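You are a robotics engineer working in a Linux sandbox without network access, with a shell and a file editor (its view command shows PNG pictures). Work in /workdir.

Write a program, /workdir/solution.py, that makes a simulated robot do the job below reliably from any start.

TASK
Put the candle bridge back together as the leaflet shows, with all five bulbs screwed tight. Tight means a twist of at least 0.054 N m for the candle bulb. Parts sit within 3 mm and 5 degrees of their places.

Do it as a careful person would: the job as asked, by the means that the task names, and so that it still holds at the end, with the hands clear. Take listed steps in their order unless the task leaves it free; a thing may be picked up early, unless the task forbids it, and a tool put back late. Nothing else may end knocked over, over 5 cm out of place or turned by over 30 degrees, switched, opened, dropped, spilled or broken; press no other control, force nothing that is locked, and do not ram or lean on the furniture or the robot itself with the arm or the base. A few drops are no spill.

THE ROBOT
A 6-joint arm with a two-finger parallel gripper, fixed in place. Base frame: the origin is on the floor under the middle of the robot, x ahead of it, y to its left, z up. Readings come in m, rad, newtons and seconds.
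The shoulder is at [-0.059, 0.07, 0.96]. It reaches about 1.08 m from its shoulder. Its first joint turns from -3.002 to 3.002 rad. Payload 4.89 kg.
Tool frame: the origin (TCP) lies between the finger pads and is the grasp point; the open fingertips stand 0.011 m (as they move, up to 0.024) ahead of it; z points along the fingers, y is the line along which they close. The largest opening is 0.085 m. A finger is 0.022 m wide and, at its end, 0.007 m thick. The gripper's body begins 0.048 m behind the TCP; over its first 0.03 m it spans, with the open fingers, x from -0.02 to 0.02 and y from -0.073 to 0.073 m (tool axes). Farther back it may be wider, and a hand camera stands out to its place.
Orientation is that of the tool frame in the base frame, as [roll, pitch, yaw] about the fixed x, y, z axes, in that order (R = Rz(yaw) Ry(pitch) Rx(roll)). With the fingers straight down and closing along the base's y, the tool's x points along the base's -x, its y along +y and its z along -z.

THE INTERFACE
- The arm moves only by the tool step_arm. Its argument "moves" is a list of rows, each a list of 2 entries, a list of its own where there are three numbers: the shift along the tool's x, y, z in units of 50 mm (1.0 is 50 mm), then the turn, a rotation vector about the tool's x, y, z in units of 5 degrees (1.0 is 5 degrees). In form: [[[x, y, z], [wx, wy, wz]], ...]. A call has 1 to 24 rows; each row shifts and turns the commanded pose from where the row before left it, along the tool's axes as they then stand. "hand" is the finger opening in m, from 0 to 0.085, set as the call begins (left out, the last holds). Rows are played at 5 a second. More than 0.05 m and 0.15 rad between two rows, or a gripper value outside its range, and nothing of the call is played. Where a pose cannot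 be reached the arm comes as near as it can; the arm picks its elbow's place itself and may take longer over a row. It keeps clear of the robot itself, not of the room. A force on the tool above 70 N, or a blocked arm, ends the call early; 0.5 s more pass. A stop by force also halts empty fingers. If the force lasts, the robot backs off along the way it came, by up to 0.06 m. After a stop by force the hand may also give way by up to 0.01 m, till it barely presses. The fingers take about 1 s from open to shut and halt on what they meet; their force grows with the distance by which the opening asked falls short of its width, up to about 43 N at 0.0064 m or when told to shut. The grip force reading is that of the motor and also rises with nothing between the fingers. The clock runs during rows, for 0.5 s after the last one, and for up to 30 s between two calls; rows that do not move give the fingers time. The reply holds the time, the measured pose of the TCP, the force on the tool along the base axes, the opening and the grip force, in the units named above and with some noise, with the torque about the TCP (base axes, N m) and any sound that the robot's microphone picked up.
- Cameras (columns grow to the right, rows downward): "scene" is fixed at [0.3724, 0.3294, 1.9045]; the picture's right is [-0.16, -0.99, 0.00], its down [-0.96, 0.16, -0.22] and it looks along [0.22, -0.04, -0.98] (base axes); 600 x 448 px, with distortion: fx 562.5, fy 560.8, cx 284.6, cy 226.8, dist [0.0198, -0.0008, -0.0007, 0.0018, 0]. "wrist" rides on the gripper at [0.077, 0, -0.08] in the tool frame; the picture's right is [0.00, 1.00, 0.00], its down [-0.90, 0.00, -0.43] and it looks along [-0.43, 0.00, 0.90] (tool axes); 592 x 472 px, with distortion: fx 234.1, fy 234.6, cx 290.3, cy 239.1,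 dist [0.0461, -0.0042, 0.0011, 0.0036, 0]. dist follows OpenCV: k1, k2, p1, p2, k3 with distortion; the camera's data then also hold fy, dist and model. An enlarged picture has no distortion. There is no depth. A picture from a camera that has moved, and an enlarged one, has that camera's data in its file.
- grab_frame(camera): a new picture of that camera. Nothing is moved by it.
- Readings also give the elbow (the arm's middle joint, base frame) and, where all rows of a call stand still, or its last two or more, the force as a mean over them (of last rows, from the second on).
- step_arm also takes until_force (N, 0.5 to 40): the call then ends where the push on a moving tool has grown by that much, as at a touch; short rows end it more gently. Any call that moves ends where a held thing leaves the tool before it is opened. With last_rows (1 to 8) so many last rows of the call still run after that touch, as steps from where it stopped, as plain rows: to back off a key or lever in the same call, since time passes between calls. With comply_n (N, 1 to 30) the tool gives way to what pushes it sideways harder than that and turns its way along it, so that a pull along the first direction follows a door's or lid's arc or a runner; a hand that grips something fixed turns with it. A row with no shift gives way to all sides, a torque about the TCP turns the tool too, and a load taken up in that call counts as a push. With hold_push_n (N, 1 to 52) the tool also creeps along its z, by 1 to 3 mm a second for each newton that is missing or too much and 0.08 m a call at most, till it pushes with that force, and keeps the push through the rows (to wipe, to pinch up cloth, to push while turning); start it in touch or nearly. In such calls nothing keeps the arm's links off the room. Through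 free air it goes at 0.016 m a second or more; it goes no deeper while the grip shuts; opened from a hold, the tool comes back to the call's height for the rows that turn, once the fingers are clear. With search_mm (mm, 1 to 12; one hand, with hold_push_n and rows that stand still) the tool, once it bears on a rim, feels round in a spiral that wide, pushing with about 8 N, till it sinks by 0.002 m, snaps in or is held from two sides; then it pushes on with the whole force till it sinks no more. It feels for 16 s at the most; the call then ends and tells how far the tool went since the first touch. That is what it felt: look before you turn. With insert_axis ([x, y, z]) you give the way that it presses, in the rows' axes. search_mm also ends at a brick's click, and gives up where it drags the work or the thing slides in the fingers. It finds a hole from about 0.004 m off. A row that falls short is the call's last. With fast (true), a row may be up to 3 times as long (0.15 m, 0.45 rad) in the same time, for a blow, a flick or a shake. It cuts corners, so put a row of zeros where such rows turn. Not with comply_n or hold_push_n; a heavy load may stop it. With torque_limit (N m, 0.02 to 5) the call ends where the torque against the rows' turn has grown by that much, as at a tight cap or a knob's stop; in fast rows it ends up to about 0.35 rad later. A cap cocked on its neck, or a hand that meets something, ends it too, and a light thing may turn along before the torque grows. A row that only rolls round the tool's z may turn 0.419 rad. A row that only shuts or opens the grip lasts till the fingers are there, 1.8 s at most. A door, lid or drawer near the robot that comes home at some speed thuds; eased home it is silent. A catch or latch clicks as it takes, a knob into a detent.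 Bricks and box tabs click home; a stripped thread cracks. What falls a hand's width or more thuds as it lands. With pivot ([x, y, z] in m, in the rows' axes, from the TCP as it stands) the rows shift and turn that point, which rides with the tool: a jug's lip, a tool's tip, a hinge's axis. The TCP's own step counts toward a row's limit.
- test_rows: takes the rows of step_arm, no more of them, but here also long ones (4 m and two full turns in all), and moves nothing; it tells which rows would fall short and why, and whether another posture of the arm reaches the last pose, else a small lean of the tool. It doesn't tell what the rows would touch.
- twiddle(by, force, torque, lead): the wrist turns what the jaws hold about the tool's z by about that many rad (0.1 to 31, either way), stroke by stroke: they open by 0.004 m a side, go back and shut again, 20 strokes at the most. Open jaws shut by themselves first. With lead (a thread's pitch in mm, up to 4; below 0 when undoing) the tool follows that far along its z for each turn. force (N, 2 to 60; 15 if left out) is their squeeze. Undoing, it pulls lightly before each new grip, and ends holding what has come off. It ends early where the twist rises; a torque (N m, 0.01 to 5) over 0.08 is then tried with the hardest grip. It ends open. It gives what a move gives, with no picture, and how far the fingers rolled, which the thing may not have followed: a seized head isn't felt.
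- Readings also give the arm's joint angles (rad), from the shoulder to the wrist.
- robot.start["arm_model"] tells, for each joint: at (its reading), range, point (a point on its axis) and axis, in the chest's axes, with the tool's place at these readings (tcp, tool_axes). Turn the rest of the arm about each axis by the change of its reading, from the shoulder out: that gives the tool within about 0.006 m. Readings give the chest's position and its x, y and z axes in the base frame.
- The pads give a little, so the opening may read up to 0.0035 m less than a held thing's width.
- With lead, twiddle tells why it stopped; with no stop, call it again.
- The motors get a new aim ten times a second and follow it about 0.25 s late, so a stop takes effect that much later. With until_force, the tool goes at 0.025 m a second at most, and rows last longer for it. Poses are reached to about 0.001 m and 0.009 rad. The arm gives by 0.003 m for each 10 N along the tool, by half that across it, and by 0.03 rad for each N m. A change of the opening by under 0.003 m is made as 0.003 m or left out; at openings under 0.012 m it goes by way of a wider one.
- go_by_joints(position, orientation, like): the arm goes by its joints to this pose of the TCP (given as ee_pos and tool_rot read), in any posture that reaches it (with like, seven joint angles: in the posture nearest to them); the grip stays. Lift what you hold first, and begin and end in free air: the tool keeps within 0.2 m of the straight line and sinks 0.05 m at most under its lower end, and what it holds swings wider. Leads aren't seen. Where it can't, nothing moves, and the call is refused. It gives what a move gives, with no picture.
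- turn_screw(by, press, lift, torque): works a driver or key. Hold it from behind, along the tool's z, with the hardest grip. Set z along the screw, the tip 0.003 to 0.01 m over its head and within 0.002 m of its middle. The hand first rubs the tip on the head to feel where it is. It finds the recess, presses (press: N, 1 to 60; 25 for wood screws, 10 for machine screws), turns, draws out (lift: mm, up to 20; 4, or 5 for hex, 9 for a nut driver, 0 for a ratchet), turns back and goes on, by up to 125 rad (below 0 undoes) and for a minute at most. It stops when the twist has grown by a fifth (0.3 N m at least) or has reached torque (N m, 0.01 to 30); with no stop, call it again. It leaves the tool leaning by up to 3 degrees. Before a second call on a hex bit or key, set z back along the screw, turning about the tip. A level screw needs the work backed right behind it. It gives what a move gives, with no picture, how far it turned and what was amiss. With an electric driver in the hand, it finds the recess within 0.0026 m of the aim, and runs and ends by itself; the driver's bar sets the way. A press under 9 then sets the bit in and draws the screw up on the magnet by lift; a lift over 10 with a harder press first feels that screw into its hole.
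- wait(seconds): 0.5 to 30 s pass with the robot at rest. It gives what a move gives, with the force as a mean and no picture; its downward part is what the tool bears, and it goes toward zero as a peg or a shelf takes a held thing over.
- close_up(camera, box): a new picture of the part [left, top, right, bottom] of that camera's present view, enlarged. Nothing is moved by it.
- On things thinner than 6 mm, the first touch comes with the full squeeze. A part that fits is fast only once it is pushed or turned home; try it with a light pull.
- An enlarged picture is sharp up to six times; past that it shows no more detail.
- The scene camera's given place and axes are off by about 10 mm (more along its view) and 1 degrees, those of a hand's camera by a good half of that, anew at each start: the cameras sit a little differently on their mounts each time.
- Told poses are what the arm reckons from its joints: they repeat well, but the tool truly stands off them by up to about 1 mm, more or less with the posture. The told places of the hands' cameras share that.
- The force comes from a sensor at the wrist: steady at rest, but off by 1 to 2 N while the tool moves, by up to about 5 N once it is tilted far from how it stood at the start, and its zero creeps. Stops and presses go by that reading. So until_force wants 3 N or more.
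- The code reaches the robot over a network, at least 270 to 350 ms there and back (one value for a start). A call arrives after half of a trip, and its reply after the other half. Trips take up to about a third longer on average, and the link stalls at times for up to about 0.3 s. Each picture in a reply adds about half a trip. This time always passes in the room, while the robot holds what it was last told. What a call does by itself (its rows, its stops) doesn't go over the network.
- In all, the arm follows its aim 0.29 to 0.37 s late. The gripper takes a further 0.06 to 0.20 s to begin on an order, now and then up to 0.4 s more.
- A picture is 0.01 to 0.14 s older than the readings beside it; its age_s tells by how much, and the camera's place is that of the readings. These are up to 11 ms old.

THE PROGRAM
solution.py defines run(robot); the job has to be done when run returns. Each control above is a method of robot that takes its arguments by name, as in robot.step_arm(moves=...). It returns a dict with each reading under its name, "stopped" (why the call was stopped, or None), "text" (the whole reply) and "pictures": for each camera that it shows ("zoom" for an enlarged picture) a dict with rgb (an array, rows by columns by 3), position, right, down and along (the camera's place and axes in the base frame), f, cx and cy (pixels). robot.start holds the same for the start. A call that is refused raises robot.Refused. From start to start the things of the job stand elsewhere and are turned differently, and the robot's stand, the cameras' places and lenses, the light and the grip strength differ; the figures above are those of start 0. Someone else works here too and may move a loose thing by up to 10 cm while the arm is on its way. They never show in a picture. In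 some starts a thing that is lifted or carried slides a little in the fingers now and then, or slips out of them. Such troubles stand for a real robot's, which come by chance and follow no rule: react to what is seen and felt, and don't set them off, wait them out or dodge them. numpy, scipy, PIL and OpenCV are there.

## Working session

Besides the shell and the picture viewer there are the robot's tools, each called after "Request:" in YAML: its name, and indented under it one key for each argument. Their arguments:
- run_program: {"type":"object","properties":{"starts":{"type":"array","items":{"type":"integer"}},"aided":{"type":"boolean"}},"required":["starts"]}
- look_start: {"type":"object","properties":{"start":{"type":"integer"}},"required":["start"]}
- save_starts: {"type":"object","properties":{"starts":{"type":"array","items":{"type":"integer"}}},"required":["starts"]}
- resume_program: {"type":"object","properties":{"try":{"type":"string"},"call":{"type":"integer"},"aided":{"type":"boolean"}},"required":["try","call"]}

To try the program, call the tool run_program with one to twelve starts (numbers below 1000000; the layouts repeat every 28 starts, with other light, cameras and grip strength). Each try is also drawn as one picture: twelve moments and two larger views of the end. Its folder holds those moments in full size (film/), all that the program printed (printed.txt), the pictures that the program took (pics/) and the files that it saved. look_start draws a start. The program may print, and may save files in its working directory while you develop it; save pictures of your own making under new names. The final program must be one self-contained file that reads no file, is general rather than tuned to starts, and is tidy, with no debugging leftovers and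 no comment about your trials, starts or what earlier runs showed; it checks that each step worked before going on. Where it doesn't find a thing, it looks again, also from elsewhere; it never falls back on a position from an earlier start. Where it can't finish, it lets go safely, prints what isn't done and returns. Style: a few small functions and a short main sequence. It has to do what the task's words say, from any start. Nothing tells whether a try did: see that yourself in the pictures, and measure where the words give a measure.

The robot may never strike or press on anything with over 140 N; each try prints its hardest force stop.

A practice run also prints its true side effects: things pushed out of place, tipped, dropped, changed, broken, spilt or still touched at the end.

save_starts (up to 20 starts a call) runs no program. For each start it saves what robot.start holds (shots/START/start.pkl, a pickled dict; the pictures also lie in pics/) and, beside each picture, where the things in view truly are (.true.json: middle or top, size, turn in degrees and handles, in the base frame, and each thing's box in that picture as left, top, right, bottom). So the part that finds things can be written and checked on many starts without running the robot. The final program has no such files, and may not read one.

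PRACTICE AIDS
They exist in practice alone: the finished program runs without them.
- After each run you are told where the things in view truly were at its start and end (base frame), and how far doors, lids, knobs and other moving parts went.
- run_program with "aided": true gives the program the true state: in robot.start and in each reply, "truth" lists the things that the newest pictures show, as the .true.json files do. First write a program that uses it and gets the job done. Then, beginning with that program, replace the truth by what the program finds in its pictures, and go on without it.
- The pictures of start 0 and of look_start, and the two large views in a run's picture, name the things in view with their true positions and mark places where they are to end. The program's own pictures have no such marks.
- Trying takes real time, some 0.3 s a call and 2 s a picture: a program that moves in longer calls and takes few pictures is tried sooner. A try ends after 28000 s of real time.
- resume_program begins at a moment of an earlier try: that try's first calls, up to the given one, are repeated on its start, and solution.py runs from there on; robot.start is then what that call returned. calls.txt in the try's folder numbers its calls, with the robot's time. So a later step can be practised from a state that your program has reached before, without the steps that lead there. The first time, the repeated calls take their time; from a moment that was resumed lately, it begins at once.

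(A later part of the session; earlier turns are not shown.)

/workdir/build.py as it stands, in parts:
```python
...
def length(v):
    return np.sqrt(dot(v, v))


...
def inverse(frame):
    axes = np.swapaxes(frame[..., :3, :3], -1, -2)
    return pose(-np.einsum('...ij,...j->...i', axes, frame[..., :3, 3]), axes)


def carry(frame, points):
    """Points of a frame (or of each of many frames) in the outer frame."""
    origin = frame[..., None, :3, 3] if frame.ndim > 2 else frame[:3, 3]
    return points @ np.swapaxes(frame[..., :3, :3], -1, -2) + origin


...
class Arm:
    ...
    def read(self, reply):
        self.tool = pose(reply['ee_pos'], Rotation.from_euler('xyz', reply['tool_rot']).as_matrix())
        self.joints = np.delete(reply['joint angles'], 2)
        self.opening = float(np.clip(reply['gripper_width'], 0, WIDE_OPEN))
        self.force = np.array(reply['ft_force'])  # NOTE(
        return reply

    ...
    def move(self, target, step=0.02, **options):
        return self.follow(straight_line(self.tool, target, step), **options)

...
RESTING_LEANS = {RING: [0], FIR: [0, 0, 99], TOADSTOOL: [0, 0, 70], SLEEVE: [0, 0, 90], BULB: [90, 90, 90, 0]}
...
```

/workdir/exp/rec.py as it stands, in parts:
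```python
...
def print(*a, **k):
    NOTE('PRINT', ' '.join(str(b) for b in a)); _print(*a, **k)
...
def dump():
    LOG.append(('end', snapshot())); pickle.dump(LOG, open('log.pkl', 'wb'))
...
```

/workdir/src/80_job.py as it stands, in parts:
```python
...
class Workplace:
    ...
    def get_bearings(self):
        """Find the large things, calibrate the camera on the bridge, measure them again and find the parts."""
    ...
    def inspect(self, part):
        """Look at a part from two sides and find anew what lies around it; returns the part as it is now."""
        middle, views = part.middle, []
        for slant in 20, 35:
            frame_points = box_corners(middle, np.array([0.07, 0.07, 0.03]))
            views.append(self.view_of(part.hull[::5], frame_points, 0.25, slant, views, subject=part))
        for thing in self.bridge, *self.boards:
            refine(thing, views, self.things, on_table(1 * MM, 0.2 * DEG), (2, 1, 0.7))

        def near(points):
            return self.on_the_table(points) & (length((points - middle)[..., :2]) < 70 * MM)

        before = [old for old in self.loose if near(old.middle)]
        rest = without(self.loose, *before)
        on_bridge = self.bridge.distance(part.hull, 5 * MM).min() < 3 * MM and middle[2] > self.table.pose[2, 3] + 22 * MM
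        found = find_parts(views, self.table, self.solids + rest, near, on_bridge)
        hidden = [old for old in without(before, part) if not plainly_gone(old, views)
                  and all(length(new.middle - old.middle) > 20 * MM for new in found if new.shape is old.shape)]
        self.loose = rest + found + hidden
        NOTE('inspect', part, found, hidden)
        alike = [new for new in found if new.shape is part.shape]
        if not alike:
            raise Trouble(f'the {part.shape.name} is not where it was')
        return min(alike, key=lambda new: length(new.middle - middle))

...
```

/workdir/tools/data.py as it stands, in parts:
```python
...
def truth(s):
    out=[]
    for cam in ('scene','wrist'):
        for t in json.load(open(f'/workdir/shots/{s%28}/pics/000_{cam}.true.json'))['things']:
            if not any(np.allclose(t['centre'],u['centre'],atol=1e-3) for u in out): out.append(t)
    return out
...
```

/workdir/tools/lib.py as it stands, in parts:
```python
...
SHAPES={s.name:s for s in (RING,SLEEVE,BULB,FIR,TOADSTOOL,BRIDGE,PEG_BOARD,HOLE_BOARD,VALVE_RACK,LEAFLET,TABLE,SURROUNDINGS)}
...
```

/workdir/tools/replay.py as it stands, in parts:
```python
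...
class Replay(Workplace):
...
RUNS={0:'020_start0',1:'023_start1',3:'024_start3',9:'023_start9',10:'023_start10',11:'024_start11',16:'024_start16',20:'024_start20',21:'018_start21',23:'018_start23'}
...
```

```bash
cd /workdir; sed -n 300,600p src/80_job.py
```

```text
        NOTE('pre', seen, support, (seen.middle - part.middle) / MM)
        if support < 0.4:
            raise Trouble(f'the {part.shape.name} is not where it was')
        tool = seen.pose @ grasp.grip
        stopped = self.descend(tool, way, [65, 45, 25, 12, 8, 5, 2.5, 0], 8)
        short = length(arm.tool[:3, 3] - tool[:3, 3])
        if short < 3 * MM:
            arm.set_opening(0)
        NOTE('grip', stopped, short / MM, arm.opening / MM, grasp.width / MM, arm.force)
        grip = inverse(seen.pose) @ arm.tool
        got = short < 3 * MM and -4.5 * MM < arm.opening - grasp.width < 2.5 * MM
        if not got or self.descend(arm.tool, way, [3, 7, 12], 15):
            arm.set_opening(grasp.opening)
            self.rise(LIFT - short, way)
            raise Trouble(f'the fingers did not get hold of the {part.shape.name}')
        self.loose.remove(part)
        self.held, self.grip = part.shape, grip
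        self.rise(LIFT - 12 * MM, way)
        self.check_hold()
        self.failed.pop()

    def check_hold(self):
        if self.arm.opening < 3 * MM:
            name, self.held = self.held.name, None
            raise Astray(f'the {name} has slipped out of the fingers')

    def let_go(self, rise):
        self.check_hold()
        self.arm.set_opening(self.arm.opening + LET_GO)
        self.held = None
        self.rise(rise)

    def put_aside(self):
        """Lay the held part down at a free spot of the table."""
        arm, shape = self.arm, self.held
        places = free_places(shape, self.table, self.things)
        frame, _ = release_aside(shape, *places, self.grip, arm.opening, self.things, arm.tool)
        if frame is None:
            raise Trouble(f'there is no place to lay the {shape.name} down')
        tool = frame @ self.grip
        self.travel(joints_for(shifted(tool, LIFT * UP)))
        stopped = self.descend(tool, UP, [55, 30, 15, 10, 7, 5, 2.5, 0], 5)
        NOTE('aside', Thing(shape, frame), stopped, (arm.tool - tool)[:3, 3] / MM, arm.force)
        self.let_go(LIFT)
        self.loose.append(Thing(shape, frame))

    def sweep(self, start, end):
        """Push a part out of a tight place with the shut fingers, and see where it has gone."""
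        arm = self.arm
        self.failed.append(start)
        self.travel(joints_for(shifted(start, LIFT * UP)), 0)
        stopped = self.descend(start, UP, [55, 30, 15, 8, 4, 0], 6) or arm.move(end, 0.008, until_force=10)
        pushed = arm.tool[:3, 3] - start[:3, 3]
        NOTE('sweep', stopped, pushed / MM, (end - start)[:3, 3] / MM, arm.force)
        arm.move(shifted(arm.tool, -min(3 * MM, length(pushed[:2])) * unit(end[:3, 3] - start[:3, 3])))
        self.rise(LIFT)
        self.survey(thorough=False)

    def bring_into_open(self, part):
        """Lay a part that cannot be seated from where it lies somewhere else; or push it there; or clear its neighbour."""
        neighbours = sorted(without(self.loose, part), key=lambda other: length(other.middle - part.middle))
        for thing in [part] + [other for other in neighbours if length(other.middle - part.middle) < 90 * MM]:
            grasp = self.failures_at(thing) % 4 < 3 and self.grasp_to_move(thing)
            if grasp:
                NOTE('plan', grasp)
                self.pick(thing, grasp)
                return self.put_aside()
            sweep = self.sweep_for(thing)
            if sweep:
                return self.sweep(*sweep)
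        self.failed.append(part.pose)
        raise Astray(f'the {part.shape.name} cannot be got at')

    # ---- seating parts

    def hover(self, seat):
        """Hold the part over its seat. Returns the bridge as seen from there, and the pose to bring the part to."""
        arm, bridge = self.arm, self.bridge
        for round_ in range(5):
            frame, _ = release_on_seat(seat, bridge, self.grip, arm.opening, self.things, arm.tool)
            if frame is None:
                raise Trouble(f'the {seat.shape.name} cannot be seated as it is held')
            above = pose(seat.frame(bridge, -HOVER)[:3, 3], frame[:3, :3]) @ self.grip
            if round_ and length(turn_between(arm.tool, above)) < 12 * DEG and length((above - arm.tool)[:3, 3]) < 15 * MM:
                return bridge, frame
            self.travel(joints_for(above))
            self.check_hold()
            self.measure_grip()
            bridge = self.bridge_in(arm.look(self.surroundings(seat)))
        raise Trouble(f'the {seat.shape.name} keeps shifting in the fingers')

    def lower(self, seat, bridge, frame):
        """Lower the held part towards a pose in its seat, feeling for the way if it meets the rim; tells if it went in."""
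        arm, up = self.arm, bridge.axis
        entry = pose(seat.frame(bridge, 0)[:3, 3], frame[:3, :3]) @ self.grip
        depth = length(frame[:3, 3] - seat.frame(bridge, 0)[:3, 3]) / MM + (3 if seat.shape is BULB else 0)
        heights = [12, 7, 4.5, 2.2, 0, *np.linspace(-2.2, -depth, int(depth / 5) + 2)]
        touched = self.descend(entry, up, heights, 6)
        sunk = (entry[:3, 3] - arm.tool[:3, 3]) @ up
        NOTE('insert', touched, sunk / MM, depth, (arm.tool - entry)[:2, 3] / MM, arm.force)
        self.check_hold()
        if touched and abs(sunk) < 3.5 * MM:
            reply = arm.feel(-up)
            sunk = (entry[:3, 3] - arm.tool[:3, 3]) @ up
            NOTE('feel', reply['stopped'], sunk / MM, (arm.tool - entry)[:2, 3] / MM, arm.force)
            self.check_hold()
        if touched and 3 * MM < sunk < 7.5 * MM if seat.shape is BULB else sunk > 7 * MM:
            return True
        self.rise(HOVER + sunk)
        return False

    def insert(self, seat):
        """Bring the held part into its seat and let go of it."""
        if not any(self.lower(seat, *self.hover(seat)) for _ in range(4)):
            raise Trouble(f'the {seat.shape.name} does not go in')
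        self.let_go(seat.depth * MM + RETREAT)
        self.filled.append(seat)

    def check_seat(self, seat, expected=0.0):
        """How far over its home the part stands in a seat. If that is not as expected, other sides are looked from."""
        views, heights = [self.arm.look(self.surroundings(seat))], []
        while True:
            heights.append(self.height_in(seat, views[-1], self.bridge_in(views[-1])))
            if heights[-1] is not None and abs(heights[-1] - expected) < HOME:
                return heights[-1]
            if len(views) == 3:
                break
            part = next(thing for thing, filled in zip(self.seated(self.bridge), self.filled) if filled == seat)
            views.append(self.view_of(part.hull[::5] + 5 * MM * UP, self.surroundings(seat), 0.22, 45, views))
        if heights.count(None) > 1:
            self.filled.remove(seat)
            raise Astray(f'the {seat.shape.name} is not in its seat')
        return np.median([height for height in heights if height is not None])

    def turn_tight(self):
        """Turn the bulb between the fingers until it has resisted the twist twice running; tells if it did."""
        stops = 0
        for _ in range(6):
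            reply = self.arm.do('twiddle', by=25, force=15, torque=TWIST, lead=THREAD_PITCH)
            NOTE('twiddle', reply['stopped'], reply['fingers rolled'], self.arm.tool[2, 3] / MM)
            if reply['stopped'] and 'twist' not in reply['stopped'] and 'too hard' not in reply['stopped']:
                return False
            stops = stops + 1 if reply['stopped'] else 0
            if stops == 2:
                return True
        return False

    def screw(self, seat):
        """Take the bulb that stands in its socket from above and turn it tight."""
        arm = self.arm
        tools = seat.frame(self.bridge, -SCREW_HEIGHT) @ spins(24) @ pose(axes=turn(np.pi * Y))
        tool = tools[np.argmin(strain(tools) + effort(arm.joints, np.nan_to_num(joints_for(tools))))]
        self.travel(joints_for(shifted(tool, RETREAT * UP)), 30 * MM)
        tool[:3, 3] = seat.frame(self.bridge_in(arm.look(self.surroundings(seat))), -SCREW_HEIGHT)[:3, 3]
        tight = not self.descend(tool, UP, [40, 25, 12, 4, 0], 8) and self.turn_tight()
        arm.set_opening(30 * MM)
        self.rise(RETREAT)
        if self.check_seat(seat) > HOME or not tight:
            raise Trouble('the bulb is not tight yet')
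        self.finished.append(seat)

    def work_on(self, seat):
        """Take one step towards having a seat finished."""
        if seat not in self.filled:
            part = self.inspect(self.easiest(seat))
        elif seat.shape is BULB:
            self.check_seat(seat, seat.depth * MM - SET_IN)
            return self.screw(seat)
        elif (height := self.check_seat(seat)) < HOME:
            return self.finished.append(seat)
        else:
            print(f'{seat}: it is not home and is put in anew')
            part = Thing(seat.shape, shifted(seat.frame(self.bridge), height * UP))
            self.filled.remove(seat)
            self.loose.append(part)
        grasp = self.failures_at(part) % 4 < 2 and self.grasp_for_seat(part, seat)
        if not grasp:
            return self.bring_into_open(part)
        NOTE('plan', grasp)
        self.pick(part, grasp)
        self.insert(seat)

    def free_hand(self):
        """Get back to an empty hand in free air."""
        if room_on_way(self.arm.joints[None], self.arm.opening, self.things)[0] < 0.8 * TRAVEL_ROOM or self.held:
            self.rise(LIFT)
        if self.held:
            self.check_hold()
            self.put_aside()

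    def finish(self, seat):
        """Work on a seat until it is finished; after a trouble, free the hand and, if something is astray, look around."""
        trouble, surveys = None, 0
        for _ in range(24):
            if seat in self.finished or surveys > 4:
                break
            try:
                if trouble:
                    self.free_hand()
                if isinstance(trouble, Astray):
                    surveys += 1
                    self.survey(thorough=surveys > 1)
                trouble = None
                self.work_on(seat)
            except Trouble as new:
                print(f'{seat}: {new}')
                trouble = new
        if seat not in self.finished:
            raise Trouble(f'giving up on the {seat}')

    def look_over(self):
        """Step back and look at the parts that stand free; those that do not seem home no longer count as finished."""
        views = self.bridge_views([(0.3, 40), (0.3, 40)])
        bridges = [self.bridge_in(view) for view in views]
        for seat in [seat for seat in self.finished if seat.shape not in (RING, SLEEVE)]:
            heights = [self.height_in(seat, *pair) for pair in zip(views, bridges)]
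            if not any(height is not None and abs(height) < HOME for height in heights):
                self.finished.remove(seat)

    def stand_back(self):
        """End with an empty hand in free air; a part that cannot be laid aside is set down where it is."""
        try:
            self.free_hand()
        except Trouble:
            if self.held:
                self.arm.move(shifted(self.arm.tool, -0.4 * UP), 0.01, until_force=5)
                self.arm.set_opening(self.arm.opening + LET_GO)
            self.arm.move(shifted(self.arm.tool, LIFT * UP), until_force=20)


def attempt(step, times=3):
    """Do a step, and do it again if it meets with trouble."""
    for left in reversed(range(times)):
        try:
            return step()
        except Trouble as trouble:
            if not left:
                raise
            print(f'trying again: {trouble}')


def run(robot):
    job = Job(robot)
    try:
        attempt(job.get_bearings)
        for seat in SEATS:
            job.finish(seat)
        attempt(job.look_over)
        for seat in SEATS:
            job.finish(seat)
    except Trouble as trouble:
        print(trouble)
    if job.table:
        job.stand_back()
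    undone = [str(seat) for seat in SEATS if seat not in job.finished]
    print('not done: ' + ', '.join(undone) if undone else 'the candle bridge is together and its bulbs are tight')
```

```bash
cd /workdir; cat tools/replay.py tools/lib.py tools/build.sh tools/sum.sh; cat exp/rec.py; cat exp/e12.py; cat tools/resume.py; nproc; free -g
```

```text
exec(open('/workdir/tools/lib.py').read())
import json,types
NOTES=[]
def NOTE(*a): NOTES.append(a)
def exposed(d,idx,grey=None):
    V=load_some(d,idx); cam=V[0].camera
    if grey:
        k=grey/np.median(V[1].rgb[100:300,150:450,1]) if cam.grey[0]==90 else grey/cam.grey[1]
        out=[]
        for v in V:
            im=v.rgb*k+(np.random.default_rng(0).normal(0,1.5,v.rgb.shape) if k<1 else 0)
            out.append(View(cam,dict(v.meta,rgb=np.uint8(np.clip(im+.5,0,255))),v.tool,v.opening,v.distance))
        V=out
    cam.mount=np.zeros(6); return V
class Replay(Workplace):
    def __init__(self,d,grey=None,upto=15):
        L=[l for l in pickle.load(open(f'/workdir/runs/{d}/log.pkl','rb')) if l[0]=='view']
        first=next((i for i,l in enumerate(L) if l[4]),3)
        self.V=exposed(d,[i for i in [0,1,2,*range(first,first+12)] if i<len(L)],grey)
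        sc=json.load(open(f'/workdir/runs/{d}/pics/000_scene.json'))
        self.arm=types.SimpleNamespace(camera=self.V[0].camera,robot=types.SimpleNamespace(start=dict(pictures=dict(scene=sc))))
        self.bridge=self.table=self.leaflet=self.held=None; self.boards,self.furniture,self.loose,self.filled=[],[],[],[]
    def overview(self,aim,turned): return self.V[:3] if turned==0 else []
    def bridge_views(self,_): return self.V[3:9]
    def table_views(self,*a): return self.V[9:15]
RUNS={0:'020_start0',1:'023_start1',3:'024_start3',9:'023_start9',10:'023_start10',11:'024_start11',16:'024_start16',20:'024_start20',21:'018_start21',23:'018_start23'}
for d in os.listdir('/workdir/runs'):
    if d[:3] in('028','029'): RUNS[int(d[9:])%28]=d
import glob, sys, time, pickle, os
exec(compile('\n'.join(open(f).read() for f in sorted(glob.glob('/workdir/src/*.py'))),'/workdir/build.py','exec'))
open('/workdir/build.py','w').write('\n'.join(open(f).read() for f in sorted(glob.glob('/workdir/src/*.py'))))
sys.path.insert(0,'/workdir/tools')
from data import *
np.set_printoptions(suppress=True,linewidth=160,precision=3)
def draw(view,things,scale=1,held=(),crop=None,col=(0,255,255)):
    im=cv2.resize(view.rgb,None,fx=scale,fy=scale,interpolation=cv2.INTER_CUBIC)
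    for t in things:
        e=Edges(t,view,[o for o in things if o is not t],0.001)
        if e.count:
            for u in (view.project(e.points)[0]+0.5)*scale-0.5: cv2.circle(im,(int(u[0]*16),int(u[1]*16)),12,col,-1,cv2.LINE_AA,4)
    return im
def sheet(ims,cols,f='/tmp/a.png',labels=None):
    h=max(i.shape[0] for i in ims); w=max(i.shape[1] for i in ims); rows=(len(ims)+cols-1)//cols
    M=np.zeros((h*rows,w*cols,3),np.uint8)
    for k,i in enumerate(ims):
        M[k//cols*h:k//cols*h+i.shape[0],k%cols*w:k%cols*w+i.shape[1]]=i
        if labels: cv2.putText(M,str(labels[k]),(k%cols*w+3,k//cols*h+14),0,0.45,(255,255,0),1,cv2.LINE_AA)
    cv2.imwrite(f,M[...,::-1])
def oldviews(L,cam,tag='tile'):
    return [View(cam,l['pic'],pose(l['p'],l['R']),l['w']) for l in L if l['tag']==tag or tag is None]
def fulls(L,cam):
    F=[]
    for l in L:
        if l['tag']=='full':
            p=dict(l['pic']); K=np.array([[p['f'],0,p['cx']],[0,p['fy'],p['cy']],[0,0,1]]); K2=K.copy(); K2[0,0]=K2[1,1]=p['f']=p['f']*1.06
            p['rgb']=cv2.undistort(p['rgb'],K,np.array(p['dist']),None,K2); F.append(View(cam,p,pose(l['p'],l['R']),0.085))
    return F
def ortho(v,T,x0,x1,y0,y1,r,z=0):
    g=np.stack(np.meshgrid(np.arange(x0,x1,r),np.arange(y1,y0,-r),[z]),-1)[:,:,0]*MM
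    uv=v.project(carry(T,g))[0].astype(np.float32); return cv2.remap(v.rgb,uv,None,cv2.INTER_LINEAR),cv2.remap(v.free,uv,None,cv2.INTER_LINEAR)
def ticks(o,x0,x1,y0,y1,r,step=100):
    for x in range(int(np.ceil(x0/step))*step,int(x1),step): u=int((x-x0)/r); cv2.line(o,(u,0),(u,8),(0,255,255)); cv2.putText(o,str(x),(u+2,18),0,0.35,(255,255,0))
    for y in range(int(np.ceil(y0/step))*step,int(y1),step): u=int((y1-y)/r); cv2.line(o,(0,u),(8,u),(0,255,255)); cv2.putText(o,str(y),(10,u+4),0,0.35,(255,255,0))
    return o
SHAPES={s.name:s for s in (RING,SLEEVE,BULB,FIR,TOADSTOOL,BRIDGE,PEG_BOARD,HOLE_BOARD,VALVE_RACK,LEAFLET,TABLE,SURROUNDINGS)}
def load(d,cam=None):
    """views (with .snap) and end snapshot of a run folder"""
    L=pickle.load(open(f'/workdir/runs/{d}/log.pkl','rb')); files=sorted(glob.glob(f'/workdir/runs/{d}/pics/*_zoom.png'),key=lambda f:int(os.path.basename(f).split('_')[0]))
    cam=cam or Camera(); V=[]
    for l,f in zip([l for l in L if l[0]=='view'],files):
        p=dict(l[1]); p['rgb']=cv2.imread(f)[...,::-1].copy(); v=View(cam,p,l[2],l[3],*l[5:6]); v.snap=l[4]; v.meta=l[1]; V.append(v)
    end=L[-1][1]
    if end: cam.mount=end['mount'].copy(); cam.grey=end['grey']
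    return V,end
def things_of(snap,key='fixed'): return [Thing(SHAPES[n],p.copy()) for n,p in snap[key]]
def classes(v):
    im=np.zeros(v.rgb.shape,np.float32)
    for n,c in (('brass',(255,160,0)),('cream',(0,200,255)),('white',(255,255,255)),('green',(0,255,0)),('red',(255,0,0))):
        im+=np.maximum(v.colour(n),0)[...,None]*np.array(c)
    return np.uint8(np.clip(im,0,255))
def recal(d):
    V,end=load(d); s=V[3].snap; V[0].camera.mount=s['mount'].copy(); T=things_of(s); bridge=T[0]; before=bridge.pose
    calibrate(bridge,V[3:9],[T[4]])
    for t in T[1:5]: t.pose=bridge.pose@inverse(before)@t.pose; settle(t,V[:9],T[:5])
    f=T[3].pose@TABLE_FROM_RACK; f[2,3]=bridge.pose[2,3]; T[5].pose=T[6].pose=f
    return V,T
def recal(d):
    V,end=load(d); s=V[3].snap; V[0].camera.mount=s['mount'].copy(); T=things_of(s); bridge=T[0]; before=bridge.pose
    calibrate(bridge,V[3:9],[T[4]])
    for t in T[1:5]: t.pose=bridge.pose@inverse(before)@t.pose
    settle(T[4],V[:9],T[:1]); T[1:4]=[settle_either_way(b.shape,b.pose,V[:9],[T[0],T[4]])[1] for b in T[1:4]]
    if carry(inverse(T[3].pose),bridge.middle)[0]>0: T[3].pose=T[3].pose@pose(axes=turn(np.pi*UP))
    f=T[3].pose@TABLE_FROM_RACK; f[2,3]=bridge.pose[2,3]; T[5].pose=T[6].pose=f
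    return V,T
def report(st,dbg,found,all=True):
    tr=truth(st)
    for p,m1,m2,sh,gap,m in dbg:
        c=[t for t in tr if t['name']==p.shape.name]; e=min(c,key=lambda t:length(t['centre']-p.middle)) if c else None
        d=(p.middle-e['centre'])*1e3 if e else None; near=e and length(d)<25; tilt=angle(p.axis,UP)/DEG
        if not all and p in found and max(m1,m2)>0.85 and (not near or (length(d)<4 and (abs(tilt-e['tilt'])<7 or abs(180-tilt-e['tilt'])<7 and p.shape is SLEEVE))): continue
        if not all and p not in found and max(m1,m2)<0.55 and not near: continue
        print('%s %-13s %.2f %.2f sh %5.2f gap %4.1f m %4.1f tilt %3.0f'%('+' if p in found else '-',p.shape.name,m1,m2,sh,gap*1e3,m,tilt), ('err %s tilt %d'%(np.round(d,1),e['tilt'])) if near else np.round(p.middle,3))
def close_sets(sts=(0,9,1,21),run='017'):
    """(start, part, its four close views, others)"""
    out=[]
    for st in sts:
        V,end=load(f'{run}_start{st}'); T=things_of(end); L=things_of(end,'loose')
        for k,p in enumerate(L):
            C=V[15+4*k:19+4*k]; out.append((st,p,C,T[:6]+[q for q in L if q is not p]))
    return out
def notes_of(d): return [l for l in pickle.load(open(f'/workdir/runs/{d}/log.pkl','rb')) if l[0]=='note']
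def load_some(d,idx):
    L=[l for l in pickle.load(open(f'/workdir/runs/{d}/log.pkl','rb')) if l[0]=='view']; files=sorted(glob.glob(f'/workdir/runs/{d}/pics/*_zoom.png'),key=lambda f:int(os.path.basename(f).split('_')[0]))
    cam=Camera(); V=[]
    for i in idx:
        l=L[i]; p=dict(l[1]); p['rgb']=cv2.imread(files[i])[...,::-1].copy()
        if l[4]: cam.mount=l[4]['mount'].copy(); cam.grey=l[4]['grey']
        v=View(cam,p,l[2],l[3] or 0.02,l[5]); v.snap=l[4]; v.meta=l[1]; v.index=i; v.opening=l[3]; V.append(v)
    return V
def noted(d,i):
    out=[]
    for n in notes_of(d):
        if n[2]==i and n[1] in('held','bridge','sits','pre'): out.append(Thing(SHAPES[n[3][0][0]],n[3][0][1]))
        if n[2] in(i,i+1) and n[1]=='inspect': out+=[Thing(SHAPES[a],b) for a,b in n[3][1]]
    return out
def show(d,idx,cols=3,size=440,f='/tmp/a.png',marks=True):
    ims=[]
    for v in load_some(d,idx):
        im=draw(v,noted(d,v.index) if marks else [],2,held=[]) ; 
        if marks and v.snap and v.snap['held']: im=draw(v,T:=noted(d,v.index),2,held=[t for t in T if t.shape is not BRIDGE])
        ims.append(cv2.resize(im,(size,int(size*im.shape[0]/im.shape[1])),interpolation=cv2.INTER_AREA))
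    sheet(ims,cols,f,list(idx))
def NOTE(*a): pass
def topview(things,centre,half=0.12,px=440,tools=(),opening=0.02):
    im=np.full((px,px,3),60,np.uint8); f=lambda p:np.int32(np.column_stack([px/2-(p[:,1]-centre[1])*px/2/half,px/2-(p[:,0]-centre[0])*px/2/half])*16)
    cols=dict(wood=(170,130,80),red=(170,40,40))
    P=[(carry(t.pose,p.hull),t,p) for t in things if t.shape not in(TABLE,SURROUNDINGS) for p in t.shape.pieces]
    for h,t,p in sorted(P,key=lambda a:a[0][:,2].max()):
        c={RING:(220,180,40),SLEEVE:(240,230,190),BULB:(255,255,255),FIR:(30,140,50),TOADSTOOL:(255,60,60)}.get(t.shape) or cols.get(p.colour,(120,120,160))
        H=cv2.convexHull(f(h)); cv2.fillConvexPoly(im,H,c,cv2.LINE_AA,4); cv2.polylines(im,[H],True,(0,0,0),1,cv2.LINE_AA,4)
        if t.shape is BULB: cv2.circle(im,tuple(f(t.pose[None,:3,3])[0]),40,(200,150,0),-1,cv2.LINE_AA,4)
    for T in tools:
        B=hand_boxes(opening)
        for b in B[:4]: cv2.polylines(im,[cv2.convexHull(f(carry(T,b)))],True,(0,255,255),1,cv2.LINE_AA,4)
    return im
#!/bin/bash
cd /workdir; python3 - "$@" <<'P'
import glob,sys
s='\n'.join(open(f).read() for f in sorted(glob.glob('src/*.py')))
for f in sys.argv[1:]: s+='\n'+open(f).read()
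compile(s,'solution.py','exec'); open('solution.py','w').write(s)
P
#!/bin/bash
# summary of a batch: tools/sum.sh RUN
cd /workdir; for d in runs/$1_start*; do echo "== $d $(grep -c ' insert ' $d/notes.txt) ins $(grep -c ' feel ' $d/notes.txt) feel $(grep -c ' aside ' $d/notes.txt) aside $(grep -c ' survey ' $d/notes.txt) surveys"; grep -E " (PRINT|CRASH|sweep) " $d/notes.txt | cut -c1-${2:-170}; done


# ---- development recorder
import pickle, time, traceback
LOG = []; NOTES = []; CALLS = [0]; T0 = time.time()
np.set_printoptions(suppress=True, precision=2, linewidth=200)
_vi = View.__init__
def _init(self, camera, picture, tool, opening, distance):
    _vi(self, camera, picture, tool, opening, distance)
    self.index = sum(1 for l in LOG if l[0] == 'view')
    LOG.append(('view', {k: v for k, v in picture.items() if k != 'rgb'}, tool, opening, snapshot(), distance))
View.__init__ = _init
JOB = [None]
def snapshot():
    j = JOB[0]
    if j is None or j.table is None: return None
    d = lambda t: (t.shape.name, t.pose.copy())
    return dict(mount=j.arm.camera.mount.copy(), grey=j.arm.camera.grey, fixed=[d(t) for t in [j.bridge, *j.boards, j.leaflet, *j.furniture, *j.seated(j.bridge)]], loose=[d(t) for t in j.loose],
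                held=j.held and j.held.name, grip=j.grip.copy(), joints=j.arm.joints, filled=[SEATS.index(s) for s in j.filled], failed=list(j.failed), calls=CALLS[0])
def _plain(a):
    if isinstance(a, Thing): return (a.shape.name, a.pose.copy())
    if isinstance(a, Grasp): return dict(a._asdict())
    if isinstance(a, Seat): return str(a)
    if isinstance(a, list): return [_plain(b) for b in a]
    return a
def _text(a):
    if isinstance(a, Thing): return '<%s %s t%d>' % (a.shape.name.split()[-1], np.round(a.middle * 1e3).astype(int), angle(a.axis, UP) / DEG + .5)
    if isinstance(a, Grasp): return 'cost %.1f tilt %d/%d w %.1f+%.1f' % (a.cost, tilt(a.frame @ a.grip) / DEG + .5, tilt(a.grip) / DEG + .5, a.width * 1e3, (a.opening - a.width) * 500)
    if isinstance(a, list): return '[' + ' '.join(_text(b) for b in a) + ']'
    if isinstance(a, float): return '%.2f' % a
    if isinstance(a, np.ndarray): return '(' + ' '.join('%.2f' % v for v in a.ravel()) + ')'
    if isinstance(a, str): return a.split('; the commanded')[0].replace('the force on the tool changed by as much as was asked', 'FORCE')[:160]
    return str(a)
def NOTE(tag, *args):
    n = sum(1 for l in LOG if l[0] == 'view') - 1
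    LOG.append(('note', tag, n, [_plain(a) for a in args]))
    with open('notes.txt', 'a') as f: f.write('v%d c%d %s %s\n' % (n, CALLS[0], tag, ' '.join(_text(a) for a in args)))
_print = print
def print(*a, **k):
    NOTE('PRINT', ' '.join(str(b) for b in a)); _print(*a, **k)
class _Counted:
    def __init__(self, robot): self._r = robot
    def __getattr__(self, name):
        a = getattr(self._r, name)
        if name in ('start', 'Refused'): return a
        def call(**k):
            CALLS[0] += 1
            return a(**k)
        return call
_ji = Job.__init__
def _jinit(self, robot):
    _ji(self, robot); JOB[0] = self
Job.__init__ = _jinit
def dump():
    LOG.append(('end', snapshot())); pickle.dump(LOG, open('log.pkl', 'wb'))
def recorded(main):
    def run(robot):
        try: main(_Counted(robot))
        except Exception: NOTE('CRASH', traceback.format_exc()); traceback.print_exc()
        dump(); _print('real %.0f cpu %.0f calls %d' % (time.time() - T0, time.process_time(), CALLS[0]))
    return run
run = recorded(run)
def main(robot):
    job = Job(robot); job.get_bearings(); arm = job.arm
    part = min((p for p in job.loose if p.shape is BULB), key=lambda p: length(p.middle - arm.tool[:3, 3]))
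    for k in range(3):
        part = job.inspect(part)
        walls = [job.bridge, *job.boards]
        top = carry(part.pose, np.array([0, 0, 0.0185]))
        side = unit(np.cross(UP, part.axis))
        side = max((side, -side), key=lambda s: distance_to(walls, (top + 8 * MM * s)[None], 0.05)[0])
        for off in np.arange(-4, 12, 0.5) * MM:
            tool = pose(top + off * side + (7.6 * MM + fingertip(0)) * UP, axes_from(-UP, side))
            if np.isnan(joints_for(tool)[0]): tool = tool @ pose(axes=turn(np.pi * UP))
            if room_for_hand(tool[None], 0, job.fixed)[0] > 1.5 * MM: break
        roll = 11 * MM - off - 1.5 * MM
        job.travel(joints_for(shifted(tool, 60 * MM * UP)), 0)
        st = job.descend(tool, UP, [40, 20, 10, 5, 3, 2, *np.arange(1, -5, -0.7)], 4)
        f = arm.do('wait', seconds=0.5)['ft_force']
        NOTE('touch', off / MM, st, (arm.tool - tool)[:3, 3] / MM, np.array(f))
        at = arm.tool
        st = arm.move(shifted(at, -1.8 * MM * UP), 0.001); NOTE('pressed', st, (arm.tool - tool)[:3, 3] / MM, arm.force)
        st = arm.move(shifted(at, 2 * roll * side - 1.8 * MM * UP), 0.002)
        NOTE('rolled', roll / MM, st, (arm.tool - tool)[:3, 3] / MM, arm.force)
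        job.rise(LIFT)
        old = part.middle; part = job.inspect(part); NOTE('moved', (part.middle - old) / MM, side)
run = main
"""resume.py DIR VIEW [DIR VIEW ...]: writes exp/state.py; the state is chosen at run time by the tool's place"""
exec(open('/workdir/tools/lib.py').read())
import json,base64
S=[]
for d,i in zip(sys.argv[1::2],map(int,sys.argv[2::2])):
    L=pickle.load(open(f'/workdir/runs/{d}/log.pkl','rb')); V=[l for l in L if l[0]=='view']
    snap=V[i+1][4] if i+1<len(V) else L[-1][1]
    lens=json.load(open(f'/workdir/runs/{d}/pics/000_wrist.json')); lens={k:lens[k] for k in('f','cx','cy','dist')}; lens['shape']=cv2.imread(f'/workdir/runs/{d}/pics/000_wrist.png').shape
    now=V[i][4]
    state=dict(snap,held=now['held'],filled=now['filled'],failed=now['failed'],lens=lens,cot=inverse(V[i][2])@camera_pose(V[i][1]),tool=V[i][2])
    S.append(state); print(d,'call',now['calls'])
js=json.dumps(S,default=lambda a:a.tolist())
open('/workdir/exp/state.py','w').write('''
import json
STATES = json.loads(%r)
def _arm_init(self, robot):
    self.robot = robot; self.read(robot.start)
    self.state = s = min(STATES, key=lambda s: length(np.array(s['tool'])[:3, 3] - self.tool[:3, 3]))
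    self.lens = dict(s['lens'], rgb=np.zeros(s['lens']['shape'])); self.camera = Camera(); self.camera.mount = np.array(s['mount']); self.camera.grey = np.array(s['grey']); self.camera_on_tool = np.array(s['cot'])
Arm.__init__ = _arm_init
def _bearings(self):
    s = self.arm.state; SH = {q.name: q for q in (RING,SLEEVE,BULB,FIR,TOADSTOOL,BRIDGE,PEG_BOARD,HOLE_BOARD,VALVE_RACK,LEAFLET,TABLE,SURROUNDINGS)}
    T = [Thing(SH[n], np.array(p)) for n, p in s['fixed']]
    self.bridge, self.boards, self.leaflet, self.table, self.furniture = T[0], T[1:4], T[4], T[5], T[5:7]
    self.loose = [Thing(SH[n], np.array(p)) for n, p in s['loose']]
    self.filled = [ALL_SEATS[k] for k in s['filled']]; self.finished = list(self.filled)
    self.held = s['held'] and SH[s['held']]; self.grip = np.array(s['grip'])
ALL_SEATS = list(SEATS)
Workplace.get_bearings = _bearings
'''%js)
2
               total        used        free      shared  buff/cache   available
Mem:               3           0           3           0           0           3
Swap:              0           0           0
```

View /workdir/start0/pics/000_scene.png

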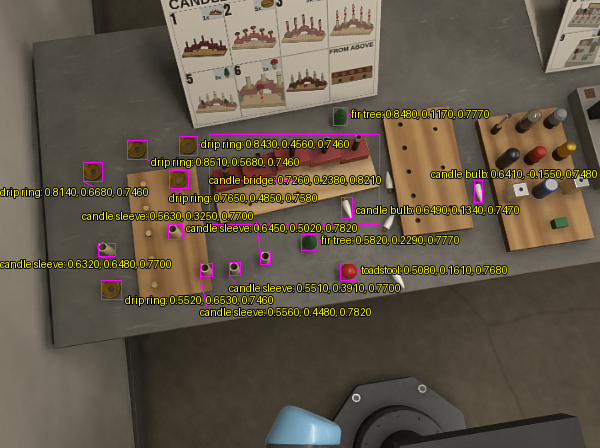

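```bash
cd /workdir; cat tools/data.py | head -60; cat /tmp/t3.py; cat /tmp/t16.py; ls runs | tr '\n' ' '; du -sh runs; df -h /workdir | tail -1
```

```text
import pickle, glob, json, numpy as np
def log(s,pat='01[123]'): return pickle.load(open(glob.glob(f'/workdir/runs/{pat}_start{s}/log.pkl')[0],'rb'))
def truth(s):
    out=[]
    for cam in ('scene','wrist'):
        for t in json.load(open(f'/workdir/shots/{s%28}/pics/000_{cam}.true.json'))['things']:
            if not any(np.allclose(t['centre'],u['centre'],atol=1e-3) for u in out): out.append(t)
    return out
def start(s): return pickle.load(open(f'/workdir/shots/{s}/start.pkl','rb'))
exec(open('/workdir/tools/lib.py').read())
L=pickle.load(open('/tmp/lay.pkl','rb')); ims=[];lab=[]
start_tool=pose((0.5,0.2,1.0),turn(np.pi*Y))
for k,(fx,lo) in L.items():
    T=[Thing(SHAPES[n],p) for n,p in fx]; P=[Thing(SHAPES[n],p) for n,p in lo]
    for p in P:
        if distance_to(T[:4]+without(P,p),p.hull,0.03).min()>0.012 or p.shape in(RING,SLEEVE) and p.axis[2]>0.99: continue
        t=time.time(); others=T+without(P,p); seat=[s for s in SEATS if s.shape is p.shape][0]
        g=plan_grasp(p,others,True,lambda grip,w:release_on_seat(seat,T[0],grip,w,others,start_tool)[1],[])
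        spots=free_places(p.shape,T[5],T+P)
        m=g or plan_grasp(p,others,False,lambda grip,w:release_aside(p.shape,*spots,grip,w,others,start_tool)[1],[])
        t1=time.time()-t; sw=None
        if not m:
            sw=plan_sweep(p,T[5],T[:5],without(P,p),T)
            ims.append(topview(T+P,p.middle,0.2,400,sw or (),0)); lab.append(k)
        print(k,p.shape.name,np.round(p.middle,3),'tilt %d'%(angle(p.axis,UP)/DEG),'seat' if g else 'move' if m else 'sweep' if sw else 'NONE','%.1f'%m.cost if m else '', '%.1fs %.1fs'%(t1,time.time()-t-t1), sw and '%d %d'%(tilt(sw[0])/DEG,length((sw[1]-sw[0])[:3,3])*1e3))
sheet(ims,4,labels=lab)
exec(open('/workdir/tools/replay.py').read())
for k in eval(sys.argv[1]):
  for g in eval(sys.argv[2]):
    NOTES.clear(); r=Replay(RUNS[k],g)
    try: r.find_fixtures(); ok='ok'
    except Trouble as t: ok='FAIL'
    print(k,g,ok,' '.join('%s %.2f %.2f'%(n[1][-4:],n[2],n[3]) for n in NOTES if n[0]=='large'),[np.round(np.sort(n[1].max(1)),2).tolist() for n in NOTES if n[0]=='boards'][:1])
002_start1 004_start0 005_start0 006_start0 007_start0 008_start0 009_start0 010_start4 011_start0 011_start1 011_start10 011_start11 011_start2 011_start3 011_start4 011_start5 011_start6 011_start7 011_start8 011_start9 012_start12 012_start13 012_start14 012_start15 012_start16 012_start17 012_start18 012_start19 012_start20 012_start21 012_start22 012_start23 013_start24 013_start25 013_start26 013_start27 014_start0 014_start10 014_start20 014_start23 015_start0 015_start10 016_start0 017_start0 017_start1 017_start21 017_start9 018_start0 018_start21 018_start23 018_start9 019_start0 020_start0 020_start10 020_start2 020_start20 021_start2 021_start4 022_start2 022_start4 023_start1 023_start10 023_start20 023_start9 024_start11 024_start16 024_start20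 024_start3 025_start20 026_start20 027_start20 028_start30 028_start32 028_start33 028_start34 028_start35 028_start36 028_start40 028_start41 028_start42 028_start43 028_start45 028_start46 029_start47 029_start50 029_start52 029_start53 029_start54 029_start55 2.0G	runs
/dev/vda        252G  3.6G   78G   5% /
```

```bash
cd /workdir; python3 - <<'P'
p='src/80_job.py'; s=open(p).read()
s=s.replace("before = [old for old in self.loose if near(old.middle)]","before = [old for old in self.loose if old is part or near(old.middle)]")
s=s.replace("or arm.move(end, 0.008, until_force=10)","or arm.move(end, 0.003, until_force=8)")
open(p,'w').write(s)
P
cat > /tmp/t20.py <<'P'
exec(open('/workdir/tools/replay.py').read())
res={}
for g in eval(sys.argv[2]):
  for k in eval(sys.argv[1]):
    t=time.time()
    try:
        r=Replay(RUNS[k],g); r.get_bearings()
    except Exception as e:
        print(k,g,'FAIL',repr(e),flush=True); continue
    res[k,g]=([(q.shape.name,q.pose) for q in r.fixed],[(q.shape.name,q.pose) for q in r.loose])
    pickle.dump(res,open(sys.argv[3],'wb'))
    tr=[x for x in truth(k) if x['name'] in SHAPES and SHAPES[x['name']] in RESTING_LEANS]
    miss=[(x['name'],np.round(x['centre'],3).tolist()) for x in tr if not any(p.shape.name==x['name'] and length(p.middle-x['centre'])<0.015 for p in r.loose)]
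    extra=[(p.shape.name,np.round(carry(inverse(r.table.pose),p.middle),2).tolist()) for p in r.loose if not any(p.shape.name==x['name'] and length(p.middle-x['centre'])<0.015 for x in tr)]
    print(k,g,[sum(p.shape is s for p in r.loose) for s in RESTING_LEANS],'truth',len(tr),'miss',miss,'extra',extra,'%.0fs'%(time.time()-t),flush=True)
P
(OMP_NUM_THREADS=1 nice python3 /tmp/t20.py "[k for k in range(28) if k!=19]" "[None]" /tmp/lay2.pkl > /tmp/t20.out 2>&1 &) ; tools/build.sh exp/rec.py
```

```text
(no output)
```

Request:
run_program:
  starts: [21,6,17,23]

```text
start 21: the program ran to its end; ended at 1642 s after 483 calls; force stops 0; side effects: none; picture: runs/030_start21/film.png
truly, at the start (base frame, m): candle bridge middle [0.555, 0.23, 0.821], turned -90.0 degrees; drip ring middle [0.36, 0.345, 0.746], turned 150.0 degrees; candle sleeve middle [0.425, 0.377, 0.77], turned 56.0 degrees; drip ring middle [0.368, 0.607, 0.754], turned -161.0 degrees; candle sleeve middle [0.623, 0.479, 0.782], turned 128.0 degrees; drip ring middle [0.439, 0.264, 0.746], turned -47.0 degrees; candle sleeve middle [0.682, 0.306, 0.77], turned 129.0 degrees; drip ring middle [0.711, 0.528, 0.746], turned -149.0 degrees; candle sleeve middle [0.684, 0.403, 0.77], turned 8.0 degrees; drip ring middle [0.73, 0.632, 0.746], turned 179.0 degrees; candle sleeve middle [0.642, 0.396, 0.77], turned 79.0 degrees; fir tree middle [0.426, 0.075, 0.777], turned -130.0 degrees; toadstool middle [0.353, 0.072, 0.768], turned 121.0 degrees; fir tree middle [0.728, -0.152, 0.777], turned -99.0 degrees; candle bulb middle [0.451, -0.02, 0.777], turned -111.0 degrees; candle bulb middle [0.314, 0.175, 0.748], turned -126.0 degrees
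truly, at the end (base frame, m): candle bridge middle [0.555, 0.23, 0.821], turned -90.0 degrees; drip ring middle [0.584, 0.37, 0.791], turned 120.0 degrees; candle sleeve middle [0.586, 0.09, 0.819], turned 58.0 degrees; drip ring middle [0.585, 0.23, 0.845], turned -156.0 degrees; candle sleeve middle [0.585, 0.3, 0.846], turned 132.0 degrees; drip ring middle [0.585, 0.16, 0.818], turned -79.0 degrees; candle sleeve middle [0.585, 0.37, 0.819], turned 133.0 degrees; drip ring middle [0.586, 0.09, 0.791], turned -134.0 degrees; candle sleeve middle [0.585, 0.16, 0.846], turned 9.0 degrees; drip ring middle [0.585, 0.3, 0.818], turned 173.0 degrees; candle sleeve middle [0.586, 0.23, 0.873], turned 83.0 degrees; fir tree middle [0.426, 0.075, 0.777], turned -130.0 degrees; toadstool middle [0.353, 0.072, 0.768], turned 121.0 degrees; fir tree middle [0.728, -0.152, 0.777], turned -99.0 degrees; candle bulb middle [0.451, -0.02, 0.777], turned -111.0 degrees; candle bulb middle [0.585, 0.16, 0.891], turned -44.0 degrees
candle bulb at +0 mm: no candle bulb is in view
candle bulb at +0 mm: no candle bulb is in view
candle bulb at +0 mm: the candle bulb is not where it was
candle bulb at +0 mm: no candle bulb is in view
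candle bulb at +0 mm: no candle bulb is in view
candle bulb at +0 mm: the candle bulb is not where it was
candle bulb at +0 mm: no candle bulb is in view
candle bulb at +0 mm: no candle bulb is in view
giving up on the candle bulb at +0 mm
not done: candle bulb at +0 mm, fir tree at -105 mm, fir tree at +105 mm, toadstool at +0 mm
real 1577 cpu 109 calls 483

start 6: the program ran to its end; ended at 1612 s after 434 calls; force stops 0; side effects: none; picture: runs/030_start6/film.png
truly, at the start (base frame, m): candle bridge middle [0.645, 0.099, 0.821], turned -171.0 degrees; drip ring middle [0.855, 0.512, 0.746], turned -100.0 degrees; candle sleeve middle [0.793, 0.338, 0.77], turned -170.0 degrees; drip ring middle [0.709, 0.599, 0.746], turned 132.0 degrees; candle sleeve middle [0.711, 0.287, 0.77], turned 163.0 degrees; drip ring middle [0.714, 0.381, 0.752], turned 42.0 degrees; candle sleeve middle [0.76, 0.315, 0.77], turned -100.0 degrees; drip ring middle [0.495, 0.327, 0.746], turned -109.0 degrees; candle sleeve middle [0.86, 0.415, 0.77], turned -81.0 degrees; drip ring middle [0.53, 0.236, 0.746], turned -93.0 degrees; candle sleeve middle [0.639, 0.284, 0.77], turned 144.0 degrees; fir tree middle [0.495, -0.073, 0.777], turned -102.0 degrees; toadstool middle [0.942, -0.107, 0.754], turned -80.0 degrees; fir tree middle [0.715, -0.191, 0.777], turned 154.0 degrees; candle bulb middle [0.473, -0.177, 0.748], turned -11.0 degrees; candle bulb middle [0.484, -0.028, 0.748], turned -65.0 degrees
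truly, at the end (base frame, m): candle bridge middle [0.644, 0.098, 0.821], turned -171.0 degrees; drip ring middle [0.718, 0.08, 0.818], turned -119.0 degrees; candle sleeve middle [0.58, 0.058, 0.846], turned -167.0 degrees; drip ring middle [0.58, 0.058, 0.818], turned 128.0 degrees; candle sleeve middle [0.718, 0.08, 0.846], turned 157.0 degrees; drip ring middle [0.649, 0.069, 0.845], turned 37.0 degrees; candle sleeve middle [0.649, 0.069, 0.873], turned -95.0 degrees; drip ring middle [0.511, 0.046, 0.791], turned -28.0 degrees; candle sleeve middle [0.511, 0.046, 0.819], turned -84.0 degrees; drip ring middle [0.787, 0.092, 0.791], turned -30.0 degrees; candle sleeve middle [0.787, 0.092, 0.819], turned 150.0 degrees; fir tree middle [0.743, 0.147, 0.785], turned -22.0 degrees; toadstool middle [0.639, 0.13, 0.776], turned 24.0 degrees; fir tree middle [0.535, 0.113, 0.785], turned 164.0 degrees; candle bulb middle [0.787, 0.092, 0.864], turned 111.0 degrees; candle bulb middle [0.58, 0.058, 0.891], turned 133.0 degrees
the candle bridge is together and its bulbs are tight
real 1657 cpu 57 calls 434

start 17: the program ran to its end; ended at 739 s after 270 calls; force stops 0; side effects: none; picture: runs/030_start17/film.png
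truly, at the start (base frame, m): candle bridge middle [0.755, 0.23, 0.821], turned -90.0 degrees; drip ring middle [0.645, 0.433, 0.755], turned 167.0 degrees; candle sleeve middle [0.673, 0.637, 0.77], turned -122.0 degrees; drip ring middle [0.85, 0.574, 0.758], turned -75.0 degrees; candle sleeve middle [0.712, 0.503, 0.782], turned 172.0 degrees; drip ring middle [0.922, 0.622, 0.746], turned 6.0 degrees; candle sleeve middle [0.521, 0.537, 0.77], turned -69.0 degrees; drip ring middle [0.599, 0.278, 0.746], turned -74.0 degrees; candle sleeve middle [0.88, 0.376, 0.77], turned 116.0 degrees; drip ring middle [0.866, 0.512, 0.754], turned -83.0 degrees; candle sleeve middle [0.539, 0.631, 0.77], turned 9.0 degrees; fir tree middle [0.542, 0.077, 0.777], turned 90.0 degrees; toadstool middle [0.538, -0.137, 0.768], turned 159.0 degrees; fir tree middle [0.6, 0.119, 0.777], turned 58.0 degrees; candle bulb middle [0.862, -0.012, 0.748], turned -109.0 degrees; candle bulb middle [0.856, 0.054, 0.748], turned -136.0 degrees
truly, at the end (base frame, m): candle bridge middle [0.755, 0.23, 0.821], turned -90.0 degrees; candle sleeve middle [0.673, 0.637, 0.77], turned -122.0 degrees; candle sleeve middle [0.712, 0.503, 0.782], turned 172.0 degrees; drip ring middle [0.922, 0.622, 0.746], turned 6.0 degrees; candle sleeve middle [0.521, 0.537, 0.77], turned -69.0 degrees; drip ring middle [0.785, 0.37, 0.791], turned -63.0 degrees; candle sleeve middle [0.88, 0.376, 0.77], turned 116.0 degrees; drip ring middle [0.785, 0.16, 0.818], turned -106.0 degrees; candle sleeve middle [0.539, 0.631, 0.77], turned 9.0 degrees; fir tree middle [0.542, 0.077, 0.777], turned 90.0 degrees; toadstool middle [0.538, -0.137, 0.768], turned 159.0 degrees; fir tree middle [0.6, 0.119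, 0.777], turned 58.0 degrees; candle bulb middle [0.862, -0.012, 0.748], turned -109.0 degrees; candle bulb middle [0.834, -0.155, 0.748], turned -21.0 degrees; candle bulb middle [0.667, 0.104, 0.748], turned 103.0 degrees; cup board middle [0.716, 0.516, 0.752], turned -89.0 degrees
drip ring at +70 mm: the fingers did not get hold of the drip ring
drip ring at +0 mm: the drip ring cannot be got at
drip ring at +0 mm: the drip ring cannot be got at
drip ring at +0 mm: the drip ring cannot be got at
drip ring at +0 mm: the drip ring cannot be got at
drip ring at +0 mm: the drip ring cannot be got at
drip ring at +0 mm: the drip ring cannot be got at
giving up on the drip ring at +0 mm
not done: drip ring at +0 mm, candle sleeve at -140 mm, candle sleeve at +140 mm, candle sleeve at -70 mm, candle sleeve at +70 mm, candle sleeve at +0 mm, candle bulb at -140 mm, candle bulb at +140 mm, candle bulb at -70 mm, candle bulb at +70 mm, candle bulb at +0 mm, fir tree at -105 mm, fir tree at +105 mm, toadstool at +0 mm
real 538 cpu 117 calls 270

start 23: the program ran to its end; ended at 1654 s after 446 calls; force stops 0; side effects: none; picture: runs/030_start23/film.png
truly, at the start (base frame, m): candle bridge middle [0.512, 0.277, 0.821], turned 73.0 degrees; drip ring middle [0.674, 0.712, 0.746], turned 141.0 degrees; candle sleeve middle [0.462, 0.69, 0.749], turned -7.0 degrees; drip ring middle [0.46, 0.522, 0.758], turned 159.0 degrees; candle sleeve middle [0.655, 0.643, 0.782], turned 150.0 degrees; drip ring middle [0.396, 0.516, 0.75], turned 18.0 degrees; candle sleeve middle [0.736, 0.54, 0.77], turned -157.0 degrees; drip ring middle [0.765, 0.456, 0.746], turned 130.0 degrees; candle sleeve middle [0.638, 0.498, 0.782], turned 163.0 degrees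; drip ring middle [0.83, 0.61, 0.746], turned -141.0 degrees; candle sleeve middle [0.727, 0.359, 0.77], turned -116.0 degrees; fir tree middle [0.383, 0.047, 0.777], turned -95.0 degrees; toadstool middle [0.713, 0.144, 0.768], turned -133.0 degrees; fir tree middle [0.391, -0.012, 0.777], turned -10.0 degrees; candle bulb middle [0.501, 0.079, 0.748], turned -16.0 degrees; candle bulb middle [0.722, -0.023, 0.748], turned 148.0 degrees
truly, at the end (base frame, m): candle bridge middle [0.51, 0.278, 0.821], turned 74.0 degrees; drip ring middle [0.442, 0.152, 0.791], turned 170.0 degrees; candle sleeve middle [0.481, 0.286, 0.873], turned 28.0 degrees; drip ring middle [0.5, 0.353, 0.818], turned -113.0 degrees; candle sleeve middle [0.5, 0.354, 0.846], turned 153.0 degrees; drip ring middle [0.481, 0.286, 0.845], turned 15.0 degrees; candle sleeve middle [0.461, 0.219, 0.846], turned -160.0 degrees; drip ring middle [0.519, 0.421, 0.791], turned 86.0 degrees; candle sleeve middle [0.52, 0.421, 0.819], turned 165.0 degrees; drip ring middle [0.462, 0.219, 0.818], turned -93.0 degrees; candle sleeve middle [0.442, 0.152, 0.819], turned -126.0 degrees; fir tree middle [0.511, 0.168, 0.785], turned -169.0 degrees; toadstool middle [0.54, 0.27, 0.776], turned 46.0 degrees; fir tree middle [0.57, 0.37, 0.785], turned -50.0 degrees; candle bulb middle [0.481, 0.286, 0.918], turned 72.0 degrees; candle bulb middle [0.461, 0.219, 0.891], turned -42.0 degrees
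the candle bridge is together and its bulbs are tight
real 1715 cpu 59 calls 446
```

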